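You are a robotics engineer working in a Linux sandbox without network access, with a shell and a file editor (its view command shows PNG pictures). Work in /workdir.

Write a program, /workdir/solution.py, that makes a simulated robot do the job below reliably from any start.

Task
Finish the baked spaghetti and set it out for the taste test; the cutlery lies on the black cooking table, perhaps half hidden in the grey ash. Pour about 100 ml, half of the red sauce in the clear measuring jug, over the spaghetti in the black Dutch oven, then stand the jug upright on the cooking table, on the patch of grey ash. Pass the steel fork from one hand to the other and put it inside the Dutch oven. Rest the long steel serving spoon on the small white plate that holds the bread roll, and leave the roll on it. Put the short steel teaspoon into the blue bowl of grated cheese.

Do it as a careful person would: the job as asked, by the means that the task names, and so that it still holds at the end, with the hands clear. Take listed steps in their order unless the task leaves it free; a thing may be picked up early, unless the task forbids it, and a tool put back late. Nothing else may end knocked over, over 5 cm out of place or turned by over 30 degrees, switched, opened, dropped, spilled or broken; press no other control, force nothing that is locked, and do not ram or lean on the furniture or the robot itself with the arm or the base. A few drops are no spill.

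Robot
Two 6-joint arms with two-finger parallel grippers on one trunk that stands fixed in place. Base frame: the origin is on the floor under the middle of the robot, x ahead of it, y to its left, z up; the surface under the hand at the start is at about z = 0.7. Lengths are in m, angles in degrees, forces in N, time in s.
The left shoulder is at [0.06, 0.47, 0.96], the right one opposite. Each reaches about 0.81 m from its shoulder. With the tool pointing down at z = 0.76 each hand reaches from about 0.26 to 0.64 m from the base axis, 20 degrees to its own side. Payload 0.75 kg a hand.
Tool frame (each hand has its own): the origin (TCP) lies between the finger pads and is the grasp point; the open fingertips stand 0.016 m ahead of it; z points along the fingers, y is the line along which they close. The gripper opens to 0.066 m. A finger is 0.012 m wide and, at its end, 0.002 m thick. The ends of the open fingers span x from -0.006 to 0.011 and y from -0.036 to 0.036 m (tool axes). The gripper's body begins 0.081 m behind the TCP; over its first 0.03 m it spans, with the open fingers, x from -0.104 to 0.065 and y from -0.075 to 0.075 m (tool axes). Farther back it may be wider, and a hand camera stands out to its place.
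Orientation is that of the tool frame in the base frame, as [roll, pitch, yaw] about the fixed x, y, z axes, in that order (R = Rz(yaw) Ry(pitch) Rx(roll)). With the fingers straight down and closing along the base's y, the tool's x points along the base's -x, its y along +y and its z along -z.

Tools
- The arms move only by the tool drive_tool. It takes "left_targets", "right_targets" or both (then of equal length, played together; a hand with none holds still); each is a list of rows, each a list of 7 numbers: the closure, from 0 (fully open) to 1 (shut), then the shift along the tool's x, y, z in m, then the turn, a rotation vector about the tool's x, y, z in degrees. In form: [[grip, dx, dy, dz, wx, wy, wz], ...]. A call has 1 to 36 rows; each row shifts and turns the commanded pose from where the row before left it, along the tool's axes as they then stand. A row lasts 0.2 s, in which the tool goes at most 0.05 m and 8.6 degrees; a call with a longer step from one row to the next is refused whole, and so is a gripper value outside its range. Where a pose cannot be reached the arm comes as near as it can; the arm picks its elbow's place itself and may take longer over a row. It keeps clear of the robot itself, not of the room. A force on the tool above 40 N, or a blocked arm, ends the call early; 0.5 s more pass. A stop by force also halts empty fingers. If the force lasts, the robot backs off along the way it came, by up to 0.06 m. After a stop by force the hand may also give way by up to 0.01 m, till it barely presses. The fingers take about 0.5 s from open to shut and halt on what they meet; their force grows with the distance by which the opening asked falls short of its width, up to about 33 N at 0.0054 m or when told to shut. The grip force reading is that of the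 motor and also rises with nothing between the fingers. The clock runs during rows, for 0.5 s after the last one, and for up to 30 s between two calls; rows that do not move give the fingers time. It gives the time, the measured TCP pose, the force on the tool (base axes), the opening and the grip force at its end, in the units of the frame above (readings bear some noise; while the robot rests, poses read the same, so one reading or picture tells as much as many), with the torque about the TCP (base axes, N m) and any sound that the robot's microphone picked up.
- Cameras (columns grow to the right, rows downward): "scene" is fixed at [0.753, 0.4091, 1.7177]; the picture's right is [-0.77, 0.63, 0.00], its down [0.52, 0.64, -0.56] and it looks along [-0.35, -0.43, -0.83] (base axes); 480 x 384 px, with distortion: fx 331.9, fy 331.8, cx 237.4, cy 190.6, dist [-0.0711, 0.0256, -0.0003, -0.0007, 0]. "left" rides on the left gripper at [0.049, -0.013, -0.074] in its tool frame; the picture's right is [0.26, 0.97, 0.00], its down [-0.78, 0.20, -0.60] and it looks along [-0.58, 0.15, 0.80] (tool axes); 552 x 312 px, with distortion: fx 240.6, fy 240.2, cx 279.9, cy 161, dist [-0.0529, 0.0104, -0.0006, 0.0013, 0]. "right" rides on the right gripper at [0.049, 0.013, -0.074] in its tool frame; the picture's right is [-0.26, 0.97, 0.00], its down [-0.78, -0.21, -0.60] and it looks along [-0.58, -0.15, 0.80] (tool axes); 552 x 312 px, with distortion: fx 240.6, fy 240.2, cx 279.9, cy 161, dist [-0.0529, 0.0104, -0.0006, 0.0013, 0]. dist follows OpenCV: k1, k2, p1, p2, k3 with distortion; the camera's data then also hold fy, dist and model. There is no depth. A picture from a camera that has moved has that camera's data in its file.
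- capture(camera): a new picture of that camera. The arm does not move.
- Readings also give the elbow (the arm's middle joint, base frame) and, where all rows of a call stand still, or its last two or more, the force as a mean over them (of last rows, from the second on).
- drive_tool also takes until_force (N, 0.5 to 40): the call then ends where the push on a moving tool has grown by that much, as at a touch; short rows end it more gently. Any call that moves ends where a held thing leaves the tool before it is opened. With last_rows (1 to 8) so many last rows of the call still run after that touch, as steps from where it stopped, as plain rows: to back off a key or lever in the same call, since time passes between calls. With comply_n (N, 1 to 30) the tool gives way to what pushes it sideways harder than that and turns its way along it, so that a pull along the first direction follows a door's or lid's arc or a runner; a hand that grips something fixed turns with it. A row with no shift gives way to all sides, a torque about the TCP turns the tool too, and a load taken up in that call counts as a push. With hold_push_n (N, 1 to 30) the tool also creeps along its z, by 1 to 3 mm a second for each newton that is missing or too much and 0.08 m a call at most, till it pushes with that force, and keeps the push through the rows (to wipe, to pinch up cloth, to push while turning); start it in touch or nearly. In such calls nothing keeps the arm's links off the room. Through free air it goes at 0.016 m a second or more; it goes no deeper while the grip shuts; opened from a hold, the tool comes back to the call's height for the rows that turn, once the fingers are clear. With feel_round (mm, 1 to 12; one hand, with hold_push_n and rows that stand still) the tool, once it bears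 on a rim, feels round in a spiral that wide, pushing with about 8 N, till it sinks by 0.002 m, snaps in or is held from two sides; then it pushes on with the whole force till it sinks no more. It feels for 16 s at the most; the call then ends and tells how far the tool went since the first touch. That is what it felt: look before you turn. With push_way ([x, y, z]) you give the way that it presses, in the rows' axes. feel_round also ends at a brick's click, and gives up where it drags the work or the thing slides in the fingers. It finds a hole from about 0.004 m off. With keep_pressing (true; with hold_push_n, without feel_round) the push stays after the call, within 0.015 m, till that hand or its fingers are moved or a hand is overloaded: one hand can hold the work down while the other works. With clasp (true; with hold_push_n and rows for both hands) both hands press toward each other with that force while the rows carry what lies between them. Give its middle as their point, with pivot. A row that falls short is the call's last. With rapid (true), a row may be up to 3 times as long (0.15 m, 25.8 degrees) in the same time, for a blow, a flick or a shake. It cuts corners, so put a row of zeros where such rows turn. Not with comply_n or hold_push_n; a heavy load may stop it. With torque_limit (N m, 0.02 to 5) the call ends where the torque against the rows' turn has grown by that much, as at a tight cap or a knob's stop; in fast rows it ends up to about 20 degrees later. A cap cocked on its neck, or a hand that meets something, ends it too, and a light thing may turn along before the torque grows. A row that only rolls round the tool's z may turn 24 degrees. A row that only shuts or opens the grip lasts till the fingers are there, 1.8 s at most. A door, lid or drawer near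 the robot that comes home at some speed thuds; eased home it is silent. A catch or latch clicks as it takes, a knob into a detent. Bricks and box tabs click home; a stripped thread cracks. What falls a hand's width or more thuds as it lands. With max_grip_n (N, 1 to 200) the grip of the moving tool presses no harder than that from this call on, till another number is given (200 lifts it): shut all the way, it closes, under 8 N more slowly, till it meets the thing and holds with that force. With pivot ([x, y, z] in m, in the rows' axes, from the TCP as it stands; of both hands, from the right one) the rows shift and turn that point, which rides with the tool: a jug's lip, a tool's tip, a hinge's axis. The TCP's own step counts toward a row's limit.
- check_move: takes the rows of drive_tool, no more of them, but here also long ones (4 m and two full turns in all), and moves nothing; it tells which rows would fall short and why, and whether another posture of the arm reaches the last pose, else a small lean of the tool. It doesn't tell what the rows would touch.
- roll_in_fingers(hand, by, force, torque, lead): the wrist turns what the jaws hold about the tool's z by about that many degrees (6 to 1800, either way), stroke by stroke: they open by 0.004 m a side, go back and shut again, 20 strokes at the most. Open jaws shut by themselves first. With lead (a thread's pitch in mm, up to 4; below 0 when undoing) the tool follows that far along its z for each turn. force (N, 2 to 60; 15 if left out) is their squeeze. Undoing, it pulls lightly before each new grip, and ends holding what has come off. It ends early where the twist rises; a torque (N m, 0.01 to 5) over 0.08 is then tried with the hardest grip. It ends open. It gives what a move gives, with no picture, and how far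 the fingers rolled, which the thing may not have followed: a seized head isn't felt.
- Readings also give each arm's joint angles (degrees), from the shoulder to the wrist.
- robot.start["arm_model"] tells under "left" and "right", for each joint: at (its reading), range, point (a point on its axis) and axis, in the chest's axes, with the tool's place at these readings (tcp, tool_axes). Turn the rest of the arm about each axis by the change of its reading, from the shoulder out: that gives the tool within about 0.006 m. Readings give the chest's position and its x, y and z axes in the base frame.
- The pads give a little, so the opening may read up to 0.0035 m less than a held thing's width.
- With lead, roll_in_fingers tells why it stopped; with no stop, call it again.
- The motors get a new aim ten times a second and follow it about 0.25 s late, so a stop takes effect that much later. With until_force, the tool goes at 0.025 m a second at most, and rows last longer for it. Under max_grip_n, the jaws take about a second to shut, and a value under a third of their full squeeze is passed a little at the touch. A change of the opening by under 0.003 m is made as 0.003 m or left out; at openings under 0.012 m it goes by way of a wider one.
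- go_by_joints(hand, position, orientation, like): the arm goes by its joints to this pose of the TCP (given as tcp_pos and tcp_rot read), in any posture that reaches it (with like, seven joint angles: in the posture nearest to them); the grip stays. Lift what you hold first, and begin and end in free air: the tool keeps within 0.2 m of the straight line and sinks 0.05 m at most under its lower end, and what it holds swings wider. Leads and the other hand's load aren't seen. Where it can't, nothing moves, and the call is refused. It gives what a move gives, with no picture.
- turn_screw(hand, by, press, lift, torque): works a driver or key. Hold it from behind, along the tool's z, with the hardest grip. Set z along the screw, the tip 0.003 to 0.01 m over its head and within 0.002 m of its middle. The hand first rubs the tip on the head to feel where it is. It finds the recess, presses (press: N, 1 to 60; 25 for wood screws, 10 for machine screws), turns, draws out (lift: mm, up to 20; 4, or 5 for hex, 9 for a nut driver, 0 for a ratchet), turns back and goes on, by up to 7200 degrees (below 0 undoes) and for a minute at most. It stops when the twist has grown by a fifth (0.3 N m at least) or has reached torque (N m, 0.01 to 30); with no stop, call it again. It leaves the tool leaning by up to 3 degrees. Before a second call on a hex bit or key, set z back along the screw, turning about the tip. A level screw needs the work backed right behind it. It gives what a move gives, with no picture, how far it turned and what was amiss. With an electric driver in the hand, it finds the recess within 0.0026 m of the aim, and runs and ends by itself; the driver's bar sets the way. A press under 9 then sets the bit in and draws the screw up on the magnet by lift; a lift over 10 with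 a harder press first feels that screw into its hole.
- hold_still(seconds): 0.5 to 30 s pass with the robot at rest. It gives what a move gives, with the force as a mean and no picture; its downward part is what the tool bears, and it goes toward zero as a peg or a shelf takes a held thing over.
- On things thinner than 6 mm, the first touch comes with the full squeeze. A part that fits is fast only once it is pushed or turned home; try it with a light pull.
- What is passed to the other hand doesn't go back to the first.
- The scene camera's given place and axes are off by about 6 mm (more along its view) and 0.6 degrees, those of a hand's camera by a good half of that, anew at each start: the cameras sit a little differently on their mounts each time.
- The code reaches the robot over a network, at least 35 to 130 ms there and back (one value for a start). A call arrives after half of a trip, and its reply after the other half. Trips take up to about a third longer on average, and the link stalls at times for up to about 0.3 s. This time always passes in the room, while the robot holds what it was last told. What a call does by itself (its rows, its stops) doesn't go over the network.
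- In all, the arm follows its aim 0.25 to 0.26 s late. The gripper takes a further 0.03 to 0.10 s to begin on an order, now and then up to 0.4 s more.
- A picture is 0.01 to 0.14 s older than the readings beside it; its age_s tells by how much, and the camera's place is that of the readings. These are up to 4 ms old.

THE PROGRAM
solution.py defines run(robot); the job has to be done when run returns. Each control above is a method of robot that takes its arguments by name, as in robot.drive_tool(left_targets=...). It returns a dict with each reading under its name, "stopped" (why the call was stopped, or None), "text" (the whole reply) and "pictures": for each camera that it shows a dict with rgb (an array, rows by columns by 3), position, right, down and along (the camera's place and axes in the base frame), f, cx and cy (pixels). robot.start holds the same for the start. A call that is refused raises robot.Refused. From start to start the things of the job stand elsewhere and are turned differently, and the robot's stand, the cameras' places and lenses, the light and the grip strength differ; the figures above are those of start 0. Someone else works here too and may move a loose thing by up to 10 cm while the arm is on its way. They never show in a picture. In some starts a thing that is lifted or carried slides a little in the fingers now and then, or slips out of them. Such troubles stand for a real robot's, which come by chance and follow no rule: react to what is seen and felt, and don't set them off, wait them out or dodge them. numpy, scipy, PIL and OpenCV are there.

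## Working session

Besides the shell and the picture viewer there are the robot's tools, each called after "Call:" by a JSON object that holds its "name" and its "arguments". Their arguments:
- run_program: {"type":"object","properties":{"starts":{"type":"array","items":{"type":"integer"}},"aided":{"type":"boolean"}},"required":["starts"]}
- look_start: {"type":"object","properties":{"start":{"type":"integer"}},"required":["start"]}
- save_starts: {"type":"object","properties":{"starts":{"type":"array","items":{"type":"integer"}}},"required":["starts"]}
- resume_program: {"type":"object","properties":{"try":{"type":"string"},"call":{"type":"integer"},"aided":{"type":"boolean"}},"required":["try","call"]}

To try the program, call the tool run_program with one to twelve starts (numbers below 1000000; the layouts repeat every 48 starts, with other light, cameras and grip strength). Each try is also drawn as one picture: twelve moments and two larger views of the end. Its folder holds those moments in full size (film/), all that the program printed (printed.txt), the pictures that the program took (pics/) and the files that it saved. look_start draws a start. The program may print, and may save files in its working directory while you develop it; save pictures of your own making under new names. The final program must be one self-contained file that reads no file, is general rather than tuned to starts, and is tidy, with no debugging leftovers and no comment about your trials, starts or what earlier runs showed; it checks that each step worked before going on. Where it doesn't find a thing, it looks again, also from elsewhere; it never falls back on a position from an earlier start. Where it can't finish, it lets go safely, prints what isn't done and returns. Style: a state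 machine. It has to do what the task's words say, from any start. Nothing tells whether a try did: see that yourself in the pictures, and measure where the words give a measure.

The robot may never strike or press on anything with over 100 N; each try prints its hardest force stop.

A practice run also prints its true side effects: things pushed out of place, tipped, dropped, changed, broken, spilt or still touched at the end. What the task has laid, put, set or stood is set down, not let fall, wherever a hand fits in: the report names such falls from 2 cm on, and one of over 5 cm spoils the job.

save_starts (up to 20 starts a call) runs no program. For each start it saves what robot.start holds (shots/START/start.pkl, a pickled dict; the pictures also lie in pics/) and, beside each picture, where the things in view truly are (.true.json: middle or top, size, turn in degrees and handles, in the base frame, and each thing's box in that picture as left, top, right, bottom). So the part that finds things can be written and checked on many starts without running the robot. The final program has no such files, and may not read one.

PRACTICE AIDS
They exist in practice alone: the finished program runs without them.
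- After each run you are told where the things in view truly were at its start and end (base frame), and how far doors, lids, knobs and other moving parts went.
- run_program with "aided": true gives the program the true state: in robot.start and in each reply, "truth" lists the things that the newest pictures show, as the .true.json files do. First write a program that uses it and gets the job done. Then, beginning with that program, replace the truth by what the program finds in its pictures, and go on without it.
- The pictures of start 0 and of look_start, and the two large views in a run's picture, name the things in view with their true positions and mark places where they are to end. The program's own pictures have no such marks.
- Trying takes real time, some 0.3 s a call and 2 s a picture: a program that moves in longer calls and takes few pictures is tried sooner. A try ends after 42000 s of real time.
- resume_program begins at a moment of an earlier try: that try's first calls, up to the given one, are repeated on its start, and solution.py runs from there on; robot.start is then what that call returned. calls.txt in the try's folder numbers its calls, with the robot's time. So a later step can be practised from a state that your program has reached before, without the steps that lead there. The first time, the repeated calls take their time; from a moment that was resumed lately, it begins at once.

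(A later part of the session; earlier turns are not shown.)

```bash
cd /workdir; cat src/ee_plans.py src/f_finding.py
```

```text
# ------------------------------------------------------------------ plans

Move = namedtuple("Move", "cost arm grip goal")


class Planner(Room):
    """Chooses where things are put, by which arm and with which grip."""

    HOVER = 0.008
    POURING_HEIGHT = 0.885
    SETTING_ASIDE = 3.0

    def putting_costs(self, arm, poses, grips, ignore):
        return self.difficulty(arm, raised(poses, self.HOVER), grips.release, ignore)

    def best_move(self, thing, arms, grips, goals, costs, ignore=()):
        """The cheapest way to bring a thing to one of the goals, or None."""
        best = Move(np.inf, None, None, None)
        for arm in arms:
            if thing.grip is None:
                poses, first = grips.poses, grips.costs + self.difficulty(arm, thing.pose @ grips.poses, grips.opening, (thing,))
            elif arm.held is thing:
                poses, first = thing.grip[None], np.zeros(1)
            else:
                continue
            total = (first[:, None] + costs).ravel()
            order = cheapest(total, 30000)
            order = order[arm.leeway(arm.joints(goals[order % len(goals)] @ poses[order // len(goals)])) > -6]
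            for part in np.array_split(order, len(order) // 300 + 1):
                if not len(part) or total[part[0]] > best.cost - 0.3:
                    break
                grip, goal = poses[part // len(goals)], goals[part % len(goals)]
                full = total[part] + self.putting_costs(arm, goal @ grip, grips, (thing, *ignore))
                if full.min() < best.cost:
                    best = Move(full.min(), arm, grip[full.argmin()], goal[full.argmin()])
        return best if best.arm else None

    def room_costs(self, thing, poses, ignore=()):
        """The cost of leaving a thing in each of the poses, for its nearness to other things."""
        points = carry(poses, thing.shape.rough)
        gap = self.gaps(self.obstacles((thing, *ignore)), points, 0.0).min(-1)
        for other in self.things.values():
            if other.standing and other.shape.radius and other not in (thing, *ignore):
                gap = np.minimum(gap, np.linalg.norm((points - other.centre)[..., :2], axis=-1).min(-1) - other.shape.radius + 0.01)
        return np.where(gap > 0.011, np.maximum(0.03 - gap, 0) / 0.01, np.inf)

    def places(self, thing, spots, ignore=()):
        """Poses in which a thing has room at the given spots of the table, their costs and their spots' numbers."""
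        spot, yaw = combinations(np.arange(len(spots)), np.arange(0, 360, 30 if thing.shape.radius else 15))
        poses = lying(spots[spot, 0], spots[spot, 1], yaw)
        foot = carry(inverse(self.table.pose) @ poses, thing.shape.rough[thing.shape.rough[:, 2] < 0.025])
        inside = np.minimum(foot[..., 0], -foot[..., 1]).min(-1) > (0.015 if thing.shape.radius else 0.004)
        costs = self.room_costs(thing, poses[inside], ignore)
        return tuple(values[np.isfinite(costs)] for values in (poses[inside], costs, spot[inside]))

    # cutlery

    def homes(self, thing):
        """The poses in which a piece of cutlery may be left at its place, and their costs."""
        name, rests = HOMES[thing.name]
        holder, roll = self.things[name], self.things["roll"]
        poses = holder.pose @ rests
        costs = self.room_costs(thing, poses, (holder, roll))
        if name == "plate":
            costs += np.maximum(0.015 - cKDTree(roll.points()).query(carry(poses, thing.shape.surface))[0].min(-1), 0) / 0.004
        return poses[np.isfinite(costs)], costs[np.isfinite(costs)]

    def endings(self, thing, arm, grips):
        """The costs of leaving a piece of cutlery by each grip (rows) in each of its poses at home (columns)."""
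        goals, costs = self.homes(thing)
        return grips.costs[:, None] + costs + self.putting_costs(arm, goals @ grips.poses[:, None], grips, (thing,))

    def useful_grips(self, thing, arm, grips):
        """The grips by which an arm can bring a piece of cutlery home."""
        return grips.priced(self.endings(thing, arm, grips).min(1, initial=np.inf))

    def takers(self, thing):
        """The arms that may pick up a piece of cutlery, each with its grips."""
        if thing.name == "fork":
            return {self.left: GRIPS["fork"]}
        return {arm: self.useful_grips(thing, arm, GRIPS[thing.name]) for arm in self.arms}

    def handover(self):
        """The move of the right hand that takes the fork from the left, or None. Its goal is the fork's pose then."""
        fork = self.left.held
        grips = self.useful_grips(fork, self.right, PASSING_GRIPS)
        giving, taking = hand_balls(GRIPS["fork"].release), hand_balls(grips.opening)
        gaps = np.array([(cdist(carry(grip, taking[:, :3]), carry(fork.grip, giving[:, :3])) - taking[:, 3:] - giving[:, 3]).min()
                         for grip in grips.poses])
        grips = grips.priced(np.where(gaps > 0.008, grips.costs + np.maximum(0.025 - gaps, 0) / 0.004, np.inf))

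        x, y, z, yaw, roll = combinations((0.32, 0.38, 0.44), (-0.06, 0.03, 0.12), np.arange(0.86, 1.08, 0.04),
                                          (-20, 0, 20, 160, 180, 200), (80, 95))
        poses = shift(x, y, z) @ turn("z", yaw) @ turn("x", -roll * np.sign(heading(yaw)[:, 0]))
        free = self.clearance(self.left, poses @ fork.grip, self.obstacles(), load=self.left.load) > 0.035
        poses, costs = poses[free], ((z - 0.86) / 0.06 + np.abs(y - 0.03) / 0.1 + np.abs(x - 0.38) / 0.1)[free]
        costs += self.difficulty(self.left, poses @ fork.grip, GRIPS["fork"].release, ())
        best, tree = None, self.obstacles()
        for grip, cost in zip(grips.poses, grips.costs):
            total = cost + costs + self.difficulty(self.right, poses @ grip, grips.opening, ())
            total[self.free_space(self.right, poses @ grip, tree, grips.opening) < 0.035] = np.inf
            if total.min(initial=np.inf) < (best.cost if best else np.inf):
                best = Move(total.min(), self.right, grip, poses[total.argmin()])
        return best

    # the jug

    def pouring_poses(self, direction, tilts):
        """Poses of the jug that keep its lip over the middle of the oven, and all of it above the rim."""
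        poses = turn("z", direction + 180) @ turn("y", -np.asarray(tilts, float)) @ shift(-Gauge.SPOUT)
        lowest = carry(poses, SHAPES["jug"].rough)[..., 2].min(-1)
        return shift(*self.things["oven"].centre[:2], self.POURING_HEIGHT - lowest) @ poses

    def pouring_direction(self, grip):
        """The cost and the bearing of the best direction to pour in with a grip."""
        arm, jug = self.right, self.things["jug"]
        tree, load = self.obstacles((jug,)), carry(inverse(grip), jug.shape.rough)
        best = (np.inf, None)
        for direction in range(0, 360, 10):
            path = self.pouring_poses(direction, np.arange(0, 93, 4)) @ grip
            q = arm.joints(arm.as_read(path))
            if arm.leeway(q).min() > 1 and np.abs(np.diff(q, axis=0)).max() < 18:
                gap = self.clearance(arm, path, tree, POURING_GRIPS.release, load).min()
                cost = np.maximum(15 - arm.leeway(q).min(), 0) / 4 + np.maximum(0.03 - gap, 0) / 0.004 + np.abs(q[-1] - q[0]).sum() / 200
                best = min(best, (cost, direction)) if gap > 0.018 else best
        return best

    def pouring_grips(self):
        return POURING_GRIPS.priced(POURING_GRIPS.costs + [self.pouring_direction(grip)[0] for grip in POURING_GRIPS.poses])

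    def hindered(self, thing, pose, arm, grip, jugs):
        """Whether the jug, standing in each of the poses `jugs`, would be in the way of a piece of cutlery
        or of the hand that grips it."""
        centres, radii = arm.balls(withdrawn(pose @ grip, np.array([0, 0.04, 0.075])), GRIPS[thing.name].opening)
        piece = carry(pose, thing.shape.rough)
        balls = np.vstack([centres.reshape(-1, 3), piece]) - TABLE_Z * UP
        radii = np.r_[np.tile(radii, 3), np.zeros(len(piece))] + 0.012
        low = balls[:, 2] - radii < SHAPES["jug"].height
        body = cdist(jugs[:, :2, 3], balls[low, :2]) < radii[low] + np.interp(balls[low, 2], (0, 0.11, 0.145), (0.049, 0.058, 0.072))
        handle = cdist(jugs[:, :2, 3] + 0.093 * jugs[:, :2, 0], balls[low, :2]) < radii[low] + 0.014
        return (body | handle).any(1)

    def home_barred(self, thing, jugs):
        """Whether the jug, standing in each of the poses, would bar all ways of leaving a piece of cutlery at home."""
        barred, grips, (goals, _) = np.ones(len(jugs), bool), GRIPS[thing.name], self.homes(thing)
        for arm in self.arms:
            for k in cheapest(self.endings(thing, arm, grips).ravel(), 300):
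                if barred.any():
                    barred[barred] = self.hindered(thing, goals[k % len(goals)], arm, grips.poses[k // len(goals)], jugs[barred])
        return barred

    def tolls(self, thing, takers, poses, jugs):
        """The cost of picking a piece of cutlery up from each of the poses (rows),
        with the jug standing in each of the poses `jugs` (columns)."""
        result = np.full((len(poses), len(jugs)), np.inf)
        for arm, grips in takers.items():
            for k in cheapest(grips.costs, 20):
                costs = grips.costs[k] + self.difficulty(arm, poses @ grips.poses[k], grips.opening, (thing, self.things["jug"]))
                for row, pose, cost in zip(result, poses, costs):
                    better = np.flatnonzero(row > cost + 1)
                    if len(better):
                        row[better[~self.hindered(thing, pose, arm, grips.poses[k], jugs[better])]] = cost
        return result

    def moves_aside(self, thing):
        """Moves of a piece of cutlery to free places: the cheapest ones and a sample of the rest."""
        goals, costs = self.free_places(thing)
        order = np.argsort(costs)
        order = np.r_[order[:80], order[80::len(order) // 120 + 1]]
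        grips, moves = GRIPS[thing.name], {}
        for arm in self.arms:
            picking = grips.costs + self.difficulty(arm, thing.pose @ grips.poses, grips.opening, (thing,))
            for k in cheapest(picking, 16):
                rows = [row for row in order if row not in moves or moves[row].cost > picking[k] + costs[row] + 1]
                totals = picking[k] + costs[rows] + self.putting_costs(arm, goals[rows] @ grips.poses[k], grips, (thing,))
                for row, total in zip(rows, totals):
                    if total < (moves[row].cost if row in moves else np.inf):
                        moves[row] = Move(total, arm, grips.poses[k], goals[row])
        return list(moves.values())

    def way_to_ash(self, spots, cover):
        """The next thing to move, and its move, so that the jug comes to stand on the ash where it leaves
        all cutlery within reach: the jug itself or a piece that has to be set aside."""
        jug = self.things["jug"]
        pieces = [self.things[name] for name in CUTLERY if not self.things[name].done]
        poses, costs, spot = self.places(jug, spots, pieces)
        with jug.supposed_at(None):
            takers = [self.takers(piece) for piece in pieces]
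            barred = sum(self.home_barred(piece, poses) for piece in pieces if piece.name != "fork")
        costs = np.where(barred, np.inf, costs + (1 - cover[spot]) / 0.035)
        tolls = [self.tolls(piece, grips, piece.pose[None], poses) for piece, grips in zip(pieces, takers)]
        best = self.best_move(jug, self.arms, GRIPS["jug"], poses, costs + sum(toll[0] for toll in tolls), pieces)
        if best and best.cost < sum(toll.min() for toll in tolls) + self.SETTING_ASIDE + 2:
            return jug, best
        asides = [self.moves_aside(piece) for piece in pieces]
        for k, moves in enumerate(asides):
            after = self.tolls(pieces[k], takers[k], np.array([move.goal for move in moves]).reshape(-1, 4, 4), poses)
            tolls[k] = np.vstack([tolls[k], after + np.array([move.cost + self.SETTING_ASIDE for move in moves])[:, None]])
        best = self.best_move(jug, self.arms, GRIPS["jug"], poses, costs + sum(toll.min(0) for toll in tolls), pieces)
        for piece, moves, toll in zip(pieces, asides, tolls) if best else ():
            choice = toll[:, np.argmin(sum(apart(poses, best.goal)))].argmin()
            if choice:
                return piece, moves[choice - 1]
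        return jug, best

    # places in between

    def best_pick(self, thing, takers):
        """The cheapest way for one of the takers to pick a thing up, or None."""
        moves = [Move(cost, arm, grip, None) for arm, grips in takers.items() for grip, cost in
                 zip(grips.poses, grips.costs + self.difficulty(arm, thing.pose @ grips.poses, grips.opening, (thing,)))]
        return min((move for move in moves if np.isfinite(move.cost)), key=lambda move: move.cost, default=None)

    def free_places(self, thing):
        """Poses in which a thing can be put down for a while, and their costs."""
        corner, step = self.table.centre[:2], 0.04 if thing.name == "teaspoon" else 0.022
        spots = level_grid((corner[0] + 0.03, -0.16), corner + (TABLE_DEPTH - 0.03, -0.025), step, TABLE_Z).reshape(-1, 3)
        poses, costs, _ = self.places(thing, spots)
        distance, angle = apart(poses, thing.pose)
        return poses, costs + distance / 0.2 + angle / 180

    def stopovers(self, thing, takers):
        """Free places from which one of the takers can pick a thing up, and their costs."""
        poses, costs = self.free_places(thing)
        picking = np.full(len(poses), np.inf)
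        for arm, grips in takers.items():
            for k in np.argsort(grips.costs, kind="stable")[::len(grips.costs) // 12 + 1]:
                open_to = picking > grips.costs[k] + 0.5
                cost = grips.costs[k] + self.difficulty(arm, poses[open_to] @ grips.poses[k], grips.opening, (thing,))
                picking[open_to] = np.minimum(picking[open_to], cost)
        return poses, costs + picking
# ------------------------------------------------------------------ finding things

BLURS = (0.6, 1.2, 2.4)


def edge_support(view, shape, poses, blur):
    """For each pose and outline point, how well the picture's edges run along the outline."""
    points = carry(poses, shape.outline)
    here = view.project(points)
    onward = view.project(carry(poses, shape.outline + 0.002 * shape.tangents))
    return (pick(view.edges(blur), here) * doubled(onward - here)).sum(-1)


def colour_support(view, shape, poses):
    return sum(weight * view.sample(view.colour(colour), carry(poses, points)).mean(-1)
               for colour, points, weight in shape.patches)


def in_sight(view, shape, pose):
    """The share of a thing's outline that lies in the open part of a picture."""
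    return view.sample(view.open_view, carry(pose, shape.outline)).mean()


def support(views, shape, poses, step=0.0):
    """How well the pictures bear out each of the poses, which lie `step` apart."""
    total = np.zeros(poses.shape[:-2])
    for view in views:
        pixels = step * view.K[0, 0] / np.linalg.norm(view.eye - poses.reshape(-1, 4, 4)[0, :3, 3])
        blur = BLURS[np.searchsorted((1.3, 2.6), pixels)]
        total += edge_support(view, shape, poses, blur).mean(-1) + 0.15 * colour_support(view, shape, poses)
    return total


def refine(views, shape, pose, reach=0.008):
    """The best pose within about `reach` of the given one, in the plane on which the thing rests."""
    views = [view for view in views if in_sight(view, shape, pose) > 0.15]
    step = reach / 2
    while step > 0.0002:
        span = np.arange(-2, 3) * step
        x, y, yaw = combinations(span, span, np.degrees(span / shape.lever) if shape.lever else [0])
        poses = pose @ shift(x, y, 0) @ turn("z", yaw)
        pose = poses[np.argmax(support(views, shape, poses, step) - 1e-3 * np.hypot(x, y))]
        step /= 2.2
    return pose


def refine_freely(views, shape, pose, about, spread):
    """The best pose near the given one in space. `spread` tells by how much the thing may well have
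    shifted (m) along the axes of the frame `about` and turned (degrees) round them."""
    spread = np.r_[spread[:3], np.radians(spread[3:])]
    chance, best, size = np.random.default_rng(0), np.zeros((1, 6)), 1.0
    for count in (2400, 800, 600, 400, 400, 400):
        changes = np.vstack([best, best[np.arange(count) % len(best)] + size * chance.standard_normal((count, 6))])
        poses = about @ nudged(np.eye(4), changes * spread) @ inverse(about) @ pose
        scores = support(views, shape, poses, 0.4 * size * spread[:3].max()) - 0.004 * len(views) * (changes ** 2).sum(1)
        best, size = changes[np.argsort(-scores)[:count // 60]], size * 0.5
    return poses[scores.argmax()]


def finger_offset(views):
    """By how much the open fingers seem to be off their place, in the pictures of one hand's camera."""
    view = copy.copy(views[0])
    view.fields = {blur: np.mean([edge_field(other.rgb, np.float32(1), blur) for other in views], 0) for blur in BLURS}
    seen = refine_freely([view], SHAPES["fingers"], view.true_tool, view.true_tool, (0.005, 0.005, 0.006, 0, 0, 0))
    return (inverse(view.true_tool) @ seen)[:3, 3]


def evidence(views, shape, pose, least_sight=0.3):
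    """The mean support of a pose in the pictures that show it, as a share of what is usual,
    and how many whole sightings these pictures make."""
    sight = sum(in_sight(view, shape, pose) for view in views)
    return float(support(views, shape, pose[None])[0] / max(sight, least_sight) / shape.usual), sight


def peaks(scores, poses, count, spacing):
    """The best poses that lie apart from each other."""
    scores, found = scores.copy(), []
    for _ in range(count):
        found.append(poses[np.argmax(scores)])
        scores[np.linalg.norm(poses[:, :2, 3] - found[-1][:2, 3], axis=1) < spacing] = -np.inf
    return found


def find_by_colour(views, shape, low, high):
    """The pose of a thing whose origin lies between the given corners."""
    poses = shift(level_grid(low, high, 0.008, TABLE_Z).reshape(-1, 3))
    sight = sum(view.sample(view.open_view, carry(poses, shape.outline[::8])).mean(-1) for view in views)
    scores = sum(colour_support(view, shape, poses) for view in views) / (sight + 1)
    found = [refine(views, shape, pose, 0.012) for pose in peaks(scores, poses, 3, 0.03)]
    return max(found, key=lambda pose: evidence(views, shape, pose, 1.0)[0])


def find_handle(views, shape, pose):
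    """The jug's pose with its handle, and whether it clearly beats other turns of the jug."""
    yaws = np.arange(0, 360, 3.0)
    poses = pose @ turn("z", yaws)
    scores = support(views, shape, poses, 0.002)
    best = np.argmax(scores)
    others = scores[np.abs(wrap(yaws - yaws[best])) > 25]
    return refine(views, shape, poses[best], 0.003), scores[best] - others.max() > 3 * others.std()


class EdgeStack:
    """The edges of several pictures, laid on levels just above the table and averaged."""

    STEP = 0.0015
    LEVELS = np.array([0.003, 0.008, 0.013, 0.018])

    def __init__(self, views, low, high):
        self.grid = level_grid(low, high, self.STEP, TABLE_Z)
        self.fields = []
        for level in self.LEVELS:
            total, sight = 0, 0
            for view in views:
                points = self.grid + level * UP
                pixels = view.project(points)
                steep = np.clip(2 * unit(view.eye - points)[..., 2] - 0.7, 0, 1).astype(np.float32)
                total = total + edge_field(pick(view.rgb, pixels), steep * pick(view.uncluttered, pixels), 0.8)
                sight = sight + steep * pick(view.open_view, pixels)
            self.fields.append(total / (sight + 0.7)[..., None])

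    def candidates(self, shape, count):
        """The poses in which a shape's outline gathers the most edges."""
        pad = int(np.abs(shape.outline).max() / self.STEP) + 6
        fields = [np.pad(np.clip(field, -0.8, 0.8).transpose(2, 0, 1), ((0, 0), (pad, pad), (pad, pad))) for field in self.fields]
        rows, columns = self.grid.shape[:2]
        levels = np.abs(shape.outline[:, 2:] - self.LEVELS).argmin(1)
        poses, scores = [], []
        for yaw in np.arange(0, 360, 0.0035 * 57.3 / shape.lever):
            spin = turn("z", yaw)
            cells = np.round(carry(spin, shape.outline)[:, :2] / self.STEP).astype(int) + pad
            wanted = doubled(carry(spin, shape.tangents)[:, 1::-1])
            total = np.zeros((rows, columns), np.float32)
            for (i, j), level, (c, s) in list(zip(cells, levels, wanted))[::2]:
                for part, weight in zip(fields[level], (c, s)):
                    cv2.scaleAdd(part[i:i + rows, j:j + columns], weight, total, total)
            tops = np.flatnonzero(total == cv2.dilate(total, np.ones((15, 15))))
            tops = tops[np.argsort(-total.flat[tops])[:4]]
            poses += [shift(self.grid.reshape(-1, 3)[k]) @ spin for k in tops]
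            scores += list(total.flat[tops])
        poses, scores, found = np.array(poses), np.array(scores), []
        for _ in range(count):
            found.append(poses[np.argmax(scores)])
            distance, angle = apart(poses, found[-1])
            scores[(distance < 0.015) & (angle < 20)] = -np.inf
        return np.array(found)


def find_by_edges(views, shape, stack):
    """The pose of a piece of cutlery, and whether it clearly beats all others."""
    poses = np.array([refine(views, shape, pose, 0.003) for pose in stack.candidates(shape, 5)])
    strengths = np.array([evidence(views, shape, pose, 1.0)[0] for pose in poses])
    best = poses[strengths.argmax()]
    distance, angle = apart(poses, best)
    return best, strengths.max() > 1.25 * strengths[(distance > 0.012) | (angle > 8)].max(initial=0)


def hulls(thing, pose):
    """Clouds of points whose convex hulls together cover what is opaque of a thing."""
    points = carry(pose, thing.shape.surface)
    x, _, z = thing.shape.surface.T
    if thing.name == "jug":
        return [points[(z < 0.045) & (x < 0.06)]]
    if thing.name in CUTLERY:
        return [points[x < 0.3 * thing.shape.lever], points[x > 0.25 * thing.shape.lever]]
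    return [points]


def ash_spots(views, table):
    """Spots on the ash, and the share of the jug's foot that would stand on ash at each."""
    step = 0.005
    grid = level_grid(table[:2, 3] + (0, -0.45), table[:2, 3] + (TABLE_DEPTH, 0), step, TABLE_Z)
    sights = [view.sample(view.uncluttered, grid) for view in views]
    seen = sum(sights) > 0.9
    light = sum(view.sample(view.rgb, grid)[..., 0] * sight for view, sight in zip(views, sights)) / np.maximum(sum(sights), 0.9)
    threshold, _ = cv2.threshold(light[seen].astype(np.uint8), 0, 1, cv2.THRESH_OTSU)
    foot = cv2.getStructuringElement(cv2.MORPH_ELLIPSE, (int(2 * JUG_FOOT / step),) * 2).astype(float)
    ash, known = (ndimage.convolve(layer.astype(float), foot, mode="constant") for layer in (seen & (light > threshold), seen))
    cover = (ash / np.maximum(known, 0.5 * foot.sum()))[::3, ::3]
    return grid[::3, ::3][cover > 0.5], cover[cover > 0.5]
```

```bash
cd /workdir; cat src/g_watch.py src/h_sauce.py src/i_handling.py
```

```text
# ------------------------------------------------------------------ looking

class Lookout:
    """Moves the arms about, takes pictures and keeps the room's record up to date."""

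    NEAR_CORNER, FAR_CORNER = (0.21, -0.58), (0.68, 0.46)

    def __init__(self, robot):
        self.robot = robot
        self.left, self.right = self.arms = [Arm(robot, name) for name in ("left", "right")]
        self.room = Planner(self.arms)
        self.things = self.room.things
        self.map = TableMap(self.arms)
        self.views = []
        self.scene_error = np.zeros(6)
        self.ash = None

    def go(self, arm, goal):
        path = self.room.route(arm, goal)
        if path is None:
            raise Setback(f"the {arm.name} arm has no free way")
        arm.follow(path, 0.6 if arm.held else 1.0)

    def park(self, arm):
        """Takes an arm out of the way, high over its own side."""
        rest = shift(0.28, arm.shoulder[1], 1.12) @ turn("y", 180)
        if arm.held:
            rest = rest @ turn("z", np.clip(arm.joints(arm.read)[5], -120, 120))
        if apart(arm.pose, rest)[0] > 0.04:
            self.go(arm, rest)

    def snap(self, arm):
        """Takes a picture with a hand's camera and finds from where it was taken."""
        view = View(self.robot.capture(camera=arm.name)["pictures"][arm.name], arm)
        view = view.without([cloud for hand in self.arms if hand.held
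                             for cloud in hulls(hand.held, hand.pose @ inverse(hand.held.grip))])
        self.map.add(view)
        return view

    def overview(self):
        view = View(self.robot.capture(camera="scene")["pictures"]["scene"])
        view.place(self.scene_error)
        return view

    def glance(self):
        self.overview()

    def look(self, arm, points, distance, slants, earlier=()):
        """Takes a picture of the points from a direction in which the earlier views have not seen them."""
        self.park(self.room.other(arm))
        for farther in (0, 0.08, 0.16):
            for pose in self.room.outlooks(arm, points, distance + farther, slants, earlier)[:12]:
                path = self.room.route(arm, pose)
                if path is not None:
                    arm.follow(path, 0.6 if arm.held else 1.0)
                    return self.snap(arm)
        raise Setback(f"the {arm.name} hand finds no place to look from")

    def seeing_arms(self):
        return [arm for arm in self.arms if arm.held is not self.things["jug"]]

    def look_at(self, shape, pose, earlier=(), arm=None):
        """Takes a close picture of a thing."""
        arm = arm or min(self.seeing_arms(), key=lambda arm: np.linalg.norm(arm.shoulder - pose[:3, 3] + (0, 0.05, 0)))
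        points = carry(pose, shape.outline)
        distance = 0.1 + 1.1 * np.linalg.norm(points - points.mean(0), axis=1).max()
        return self.look(arm, points[::len(points) // 24 + 1], max(distance, 0.2), (0, 15, 30, 45), earlier)

    def survey(self):
        """Looks over the table and finds the things on it."""
        wanted = [thing for thing in self.things.values() if thing.grip is None and not (thing.done and thing.name in CUTLERY)]
        for thing in wanted:
            thing.pose = None
        earlier, self.views = self.views[-8:], []
        for arm in self.arms:
            if not arm.held:
                arm.set_opening(FULL_OPENING)
        for arm, low, high, level, count in ((self.left, (0.24, 0.02), (0.66, 0.44), 0.705, 6),
                                             (self.right, (0.24, -0.14), (0.62, 0.16), 0.74, 3),
                                             (self.right, (0.26, -0.52), (0.62, -0.16), 0.83, 2)):
            points = level_grid(low, high, 0.04, level).reshape(-1, 3)
            arm = arm if arm in self.seeing_arms() else self.room.other(arm)
            for k in range(count):
                self.views.append(self.look(arm, points, 0.36 if k < 3 else 0.3, (0, 12, 24, 36, 48), self.views + earlier))
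        if not self.room.table.standing:
            self.calibrate()
            self.find(self.room.table)
        for thing in wanted:
            self.find(thing)
        if self.ash is None:
            self.ash = ash_spots(self.cleared(self.views), self.room.table.pose)
            self.park(self.right)
            oven = self.things["oven"]
            self.scene_error[:3] = oven.centre - refine([self.overview()], oven.shape, oven.pose, 0.03)[:3, 3]

    def calibrate(self):
        """Finds where each hand's camera truly sits, by where it sees the open fingers."""
        for arm in self.arms:
            own = [view for view in self.views if view.arm is arm]
            arm.remount(finger_offset(own))
            for view in own:
                view.place(difference(view.tool, view.pose @ inverse(arm.mount)))
        self.map.adjust()

    def cleared(self, views, thing=None):
        """The views with only the bare table and the given thing left in them."""
        clouds = [cloud for other in self.things.values() if other.standing and other is not thing for cloud in hulls(other, other.pose)]
        return [view.without(clouds, self.room.table.pose) for view in views]

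    def search(self, thing):
        """A thing's most likely pose, and whether the pictures leave no doubt of it."""
        shape, views, distinct = thing.shape, self.views, True
        if thing.name == "table":
            pose = find_by_colour(views, shape, (0.17, 0.30), (0.36, 0.52))
        elif thing.name == "oven":
            pose = find_by_colour(views, shape, self.NEAR_CORNER, self.FAR_CORNER)
        elif thing.name in CUTLERY:
            views, corner = self.cleared(views, thing), self.room.table.centre
            stack = EdgeStack(views, (corner[0], -0.16), (corner[0] + TABLE_DEPTH, corner[1]))
            pose, distinct = find_by_edges(views, shape, stack)
        else:
            oven = self.things["oven"]
            views = [view.without(hulls(oven, oven.pose)) for view in views]
            pose = find_by_colour(views, shape, self.NEAR_CORNER, self.FAR_CORNER)
            if thing.name == "jug":
                pose, distinct = find_handle(views, shape, pose)
        strength, sight = evidence(views, shape, pose)
        return pose, strength * (sight > 1.2), distinct

    def find(self, thing):
        """Finds a thing in the pictures, and looks more closely as long as they leave a doubt."""
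        for looks in range(5):
            pose, strength, distinct = self.search(thing)
            if strength > 0.7 - 0.08 * looks and (distinct or looks > 2):
                thing.pose, thing.strength = pose, min(strength, 1.0)
                return
            self.views.append(self.look_at(thing.shape, pose, self.views))
        raise Surprise(f"the {thing.name} was not found")

    def confirm(self, thing, views, reach=0.008):
        """Sharpens a thing's pose with fresh pictures. The last of them must not show that it has gone."""
        if thing.name in CUTLERY and not thing.done:
            views = self.cleared(views, thing)
        pose = refine(views, thing.shape, thing.pose, reach)
        strength, sight = evidence(views[-1:], thing.shape, pose)
        if sight > 0.2 and strength < 0.35 * thing.strength:
            raise Surprise(f"the {thing.name} is not where it was")
        thing.pose = pose


# ------------------------------------------------------------------ measuring the sauce

class Gauge:
    """Measures the sauce in the held jug by fitting its outline in the pictures of the hand's camera.

    The unknowns are the shift and the turn of the jug in the hand, and the volume (ml).
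    """

    SPOUT, WEIR = np.array([-0.0715, 0.0, 0.145]), np.array([-0.063, 0.0, 0.145])
    HEIGHTS = np.linspace(SAUCE_BOTTOM, 0.145, 141)
    SPREAD = np.r_[0.003, 0.0025, 0.003, np.radians([2.0, 2.0, 1.0]), 200.0]
    POINT_WEIGHT = 0.35

    def __init__(self, grip, volume):
        self.in_hand = inverse(grip) @ shift(0, 0, 0.1)
        self.state = np.r_[np.zeros(6), volume]

    @property
    def volume(self):
        return self.state[-1]

    @property
    def grip(self):
        return inverse(self.jug_in_hand(self.state))

    def jug_in_hand(self, state):
        return nudged(self.in_hand, state[:6]) @ shift(0, 0, -0.1)

    @classmethod
    def volume_under(cls, up, level):
        """The volume inside the jug below a plane, which is given in the jug's frame."""
        radii = sauce_radius(cls.HEIGHTS)
        chord = np.clip((level - up[2] * cls.HEIGHTS) / (max(np.hypot(up[0], up[1]), 0.02) * radii), -1, 1)
        areas = radii ** 2 * (np.arccos(-chord) + chord * np.sqrt(1 - chord ** 2))
        return (areas[1:] + areas[:-1]).sum() / 2 * (cls.HEIGHTS[1] - cls.HEIGHTS[0]) * 1e6

    @classmethod
    def tilt_for(cls, volume):
        """The tilt at which the jug keeps just this volume."""
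        def kept(tilt):
            up = turn("y", tilt)[:3, 2]
            return cls.volume_under(up, up @ cls.WEIR)
        return optimize.brentq(lambda tilt: kept(tilt) - np.clip(volume, 5, 900), 0, 89)

    def body(self, up, volume):
        """Points on the edges of the sauce, in the jug's frame."""
        level = optimize.brentq(lambda level: self.volume_under(up, level) - np.clip(volume, 5, 900), -0.1, 0.2)
        depth, radius = level - up[2] * SAUCE_BOTTOM, sauce_radius(SAUCE_BOTTOM)
        wet = np.degrees(np.arccos(np.clip(-depth / max(np.hypot(up[0], up[1]) * radius, 1e-6), -1, 1)))
        outward = heading(bearing(-up) + np.linspace(-wet, wet, 61))
        foot, wall = radius * outward + SAUCE_BOTTOM * UP, UP + SAUCE_FLARE * outward
        rise = np.clip((level - foot @ up) / np.maximum(wall @ up, 1e-3), 0, self.HEIGHTS[-1])
        return np.vstack([foot, foot + rise[:, None] * wall])

    def outline(self, view, state):
        """The corners of the sauce's outline as slopes of the camera's rays, and the sides' outward normals."""
        jug = view.true_tool @ self.jug_in_hand(state)
        points = view.local(carry(jug, self.body(jug[2, :3], state[-1])))
        slopes = points[:, :2] / points[:, 2:]
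        corners = slopes[cv2.convexHull(slopes.astype(np.float32), returnPoints=False)[:, 0]]
        return corners, unit(np.roll(corners, -1, 0) - corners) @ [[0, -1], [1, 0]]

    def border(self, view, state, reach):
        """Where the red ends in the picture, sought within `reach` pixels across the expected outline."""
        corners, _ = self.outline(view, state)
        points, tangents = resampled(np.vstack([corners, corners[:1]]), 4 / view.K[0, 0])
        offsets = np.arange(-reach - 2, reach + 2.1, 0.5) / view.K[0, 0]
        lines = points[:, None] + offsets[:, None] * (tangents @ [[0, -1], [1, 0]])[:, None]
        pixels = view.to_pixels(np.dstack([lines, np.ones(lines.shape[:2])]))
        red = pick(cv2.GaussianBlur(view.rgb.astype(np.float32) @ np.float32([1, -2, 1]), (0, 0), 0.8), pixels)
        clear = pick(view.open_view, pixels) > 0.99
        drop = (red[:, :-6] - red[:, 6:]) * (clear[:, :-6] & clear[:, 6:])
        best = drop.argmax(1)
        weight = np.maximum(drop - 0.6 * drop.max(1, keepdims=True), 0) * (np.abs(np.arange(drop.shape[1]) - best[:, None]) < 6)
        found = (weight[..., None] * lines[:, 3:-3]).sum(1) / (weight.sum(1)[:, None] + 1e-9)
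        sure = (drop.max(1) > 0.2 * np.percentile(red[:, :4], 75)) & (clear.mean(1) > 0.8)
        return found[sure]

    def fit(self, views, volume):
        """The unknowns that suit pictures of the sauce, from a guess at its volume,
        and the least length of outline (pixels) that fits in one of them."""
        def misses(state, borders):
            parts = []
            for view, border in zip(views, borders):
                corners, normals = self.outline(view, state)
                parts.append((border @ normals.T - (corners * normals).sum(1)).max(1) * view.K[0, 0])
            return parts

        def residuals(state, borders, scale):
            miss = np.concatenate(misses(state, borders))
            softened = np.sign(miss) * scale * np.sqrt(np.log1p((miss / scale) ** 2))
            return np.r_[self.POINT_WEIGHT * softened, (state - self.state) / self.SPREAD]

        state = np.r_[self.state[:6], volume]
        for reach in (20, 12, 6, 3):
            borders = [self.border(view, state, reach) for view in views]
            state = optimize.least_squares(residuals, state, args=(borders, reach / 3), x_scale=self.SPREAD, max_nfev=15).x
        return state, min(4 * (np.abs(miss) < 1).sum() for miss in misses(state, borders))

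    def read(self, views):
        """Measures the sauce in pictures of one and the same volume; tells whether they showed it well enough."""
        state, length = max((self.fit(views, self.volume * share) for share in (1.3, 1.0, 0.75, 0.5)), key=lambda fit: fit[1])
        if length >= 120:
            self.state = state
        return length >= 120


# ------------------------------------------------------------------ handling

class Hands(Lookout):
    """Picks things up, passes them on and sets them down."""

    APPROACH = 0.075

    def __init__(self, robot):
        super().__init__(robot)
        self.sauce = 2 * PORTION

    def take(self, thing, move, grips):
        """Picks a thing up from the table; the hand checks on its way in that the thing is still there."""
        arm, views = move.arm, []
        self.park(self.room.other(arm))
        arm.set_opening(grips.opening)
        self.go(arm, withdrawn(thing.pose @ move.grip, self.APPROACH))
        self.glance()
        for distance in (self.APPROACH, 0.03, 0.0):
            arm.settle(withdrawn(thing.pose @ move.grip, distance))
            views.append(self.snap(arm))
            self.confirm(thing, views[-2:], 0.01 if len(views) == 1 else 0.004)
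            arm.settle(withdrawn(thing.pose @ move.grip, distance), 0.002)
        self.grasp(arm, thing, move.grip, grips)
        arm.follow(line(arm.pose, raised(arm.pose, 0.03)), 0.25, free=False)
        self.check_hold(arm)

    def grasp(self, arm, thing, grip, grips):
        """Shuts the fingers on a thing, which comes to lie midway between them."""
        offset = (inverse(thing.pose @ grip) @ arm.pose)[:3, 3]
        arm.set_opening(0.0)
        arm.wait(0.5)
        if not grips.widths[0] <= arm.opening <= grips.widths[1]:
            arm.set_opening(grips.opening)
            raise Setback(f"the {arm.name} hand did not get hold of the {thing.name}")
        arm.held, arm.grips, thing.grip = thing, grips, grip @ shift(offset * [1, 0, 1])

    def check_hold(self, arm):
        """Checks by the fingers' opening that a thing is still between them."""
        thing = arm.held
        if arm.opening < arm.grips.widths[0]:
            arm.held = thing.grip = thing.pose = None
            raise Surprise(f"the {thing.name} has slipped out of the {arm.name} hand")

    def inspect(self, arm):
        """Takes a picture, and checks in it how the hand holds its piece of cutlery."""
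        self.check_hold(arm)
        return self.snap(arm)

    def put(self, move, holder=None):
        """Sets the held thing down; `holder` is what it is set on, if that is not the table."""
        arm, thing, goal = move.arm, move.arm.held, move.goal
        self.go(arm, raised(goal @ thing.grip, 0.06))
        self.glance()
        view = self.inspect(arm)
        if holder:
            rest = inverse(holder.pose) @ goal
            self.confirm(holder, [view])
            goal = holder.pose @ rest
        arm.settle(raised(goal @ thing.grip, 0.015))
        self.check_hold(arm)
        arm.follow(line(arm.pose, raised(goal @ thing.grip, -0.003 * (thing.name == "jug"))), 0.12, free=False)
        thing.pose = goal
        self.let_go(arm)

    def let_go(self, arm):
        arm.set_opening(arm.grips.release)
        arm.wait(0.5)
        arm.held.grip = arm.held = None
        self.back_off(arm)

    def back_off(self, arm):
        """Draws an empty hand back along its fingers, as far as the arm reaches."""
        path = line(arm.pose, withdrawn(arm.pose, self.APPROACH))
        path = path[np.cumprod(arm.reach(path) > -2) > 0]
        if len(path) > 1:
            arm.follow(path, 0.35, free=False)

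    def carry_out(self, thing, move, holder=None):
        """Makes a planned move of a thing."""
        if move is None:
            raise Setback(f"there is no way to move the {thing.name}")
        if move.arm.held is not thing:
            self.take(thing, move, GRIPS[thing.name])
        self.put(move, holder)

    def bring_within_reach(self, thing, takers):
        """Puts a thing down where one of the takers can pick it up."""
        goals, costs = self.room.stopovers(thing, takers)
        self.carry_out(thing, self.room.best_move(thing, self.arms, GRIPS[thing.name], goals, costs))

    def pass_fork(self):
        """The right hand takes the fork from the left."""
        giver, taker, fork, views = self.left, self.right, self.left.held, []
        move = self.room.handover()
        if move is None:
            raise Setback("there is no room to pass the fork")
        self.go(giver, move.goal @ fork.grip)
        giver.settle(move.goal @ fork.grip, 0.004)
        self.inspect(giver)
        fork.pose = expected = giver.pose @ inverse(fork.grip)
        taker.set_opening(PASSING_GRIPS.opening)
        self.go(taker, withdrawn(fork.pose @ move.grip, self.APPROACH))
        for distance in (self.APPROACH, 0.045, 0.02):
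            taker.settle(withdrawn(fork.pose @ move.grip, distance), 0.003)
            views.append(self.snap(taker).whole())
            fork.pose = refine_freely(views, fork.shape, expected, giver.pose, (0.007, 0.006, 0.006, 2, 6, 2))
        taker.settle(fork.pose @ move.grip, 0.002)
        self.snap(taker)
        self.check_hold(giver)
        self.grasp(taker, fork, move.grip, PASSING_GRIPS)
        giver.held = None
        giver.set_opening(GRIPS["fork"].opening)
        self.back_off(giver)
        self.check_hold(taker)
        self.park(giver)
```

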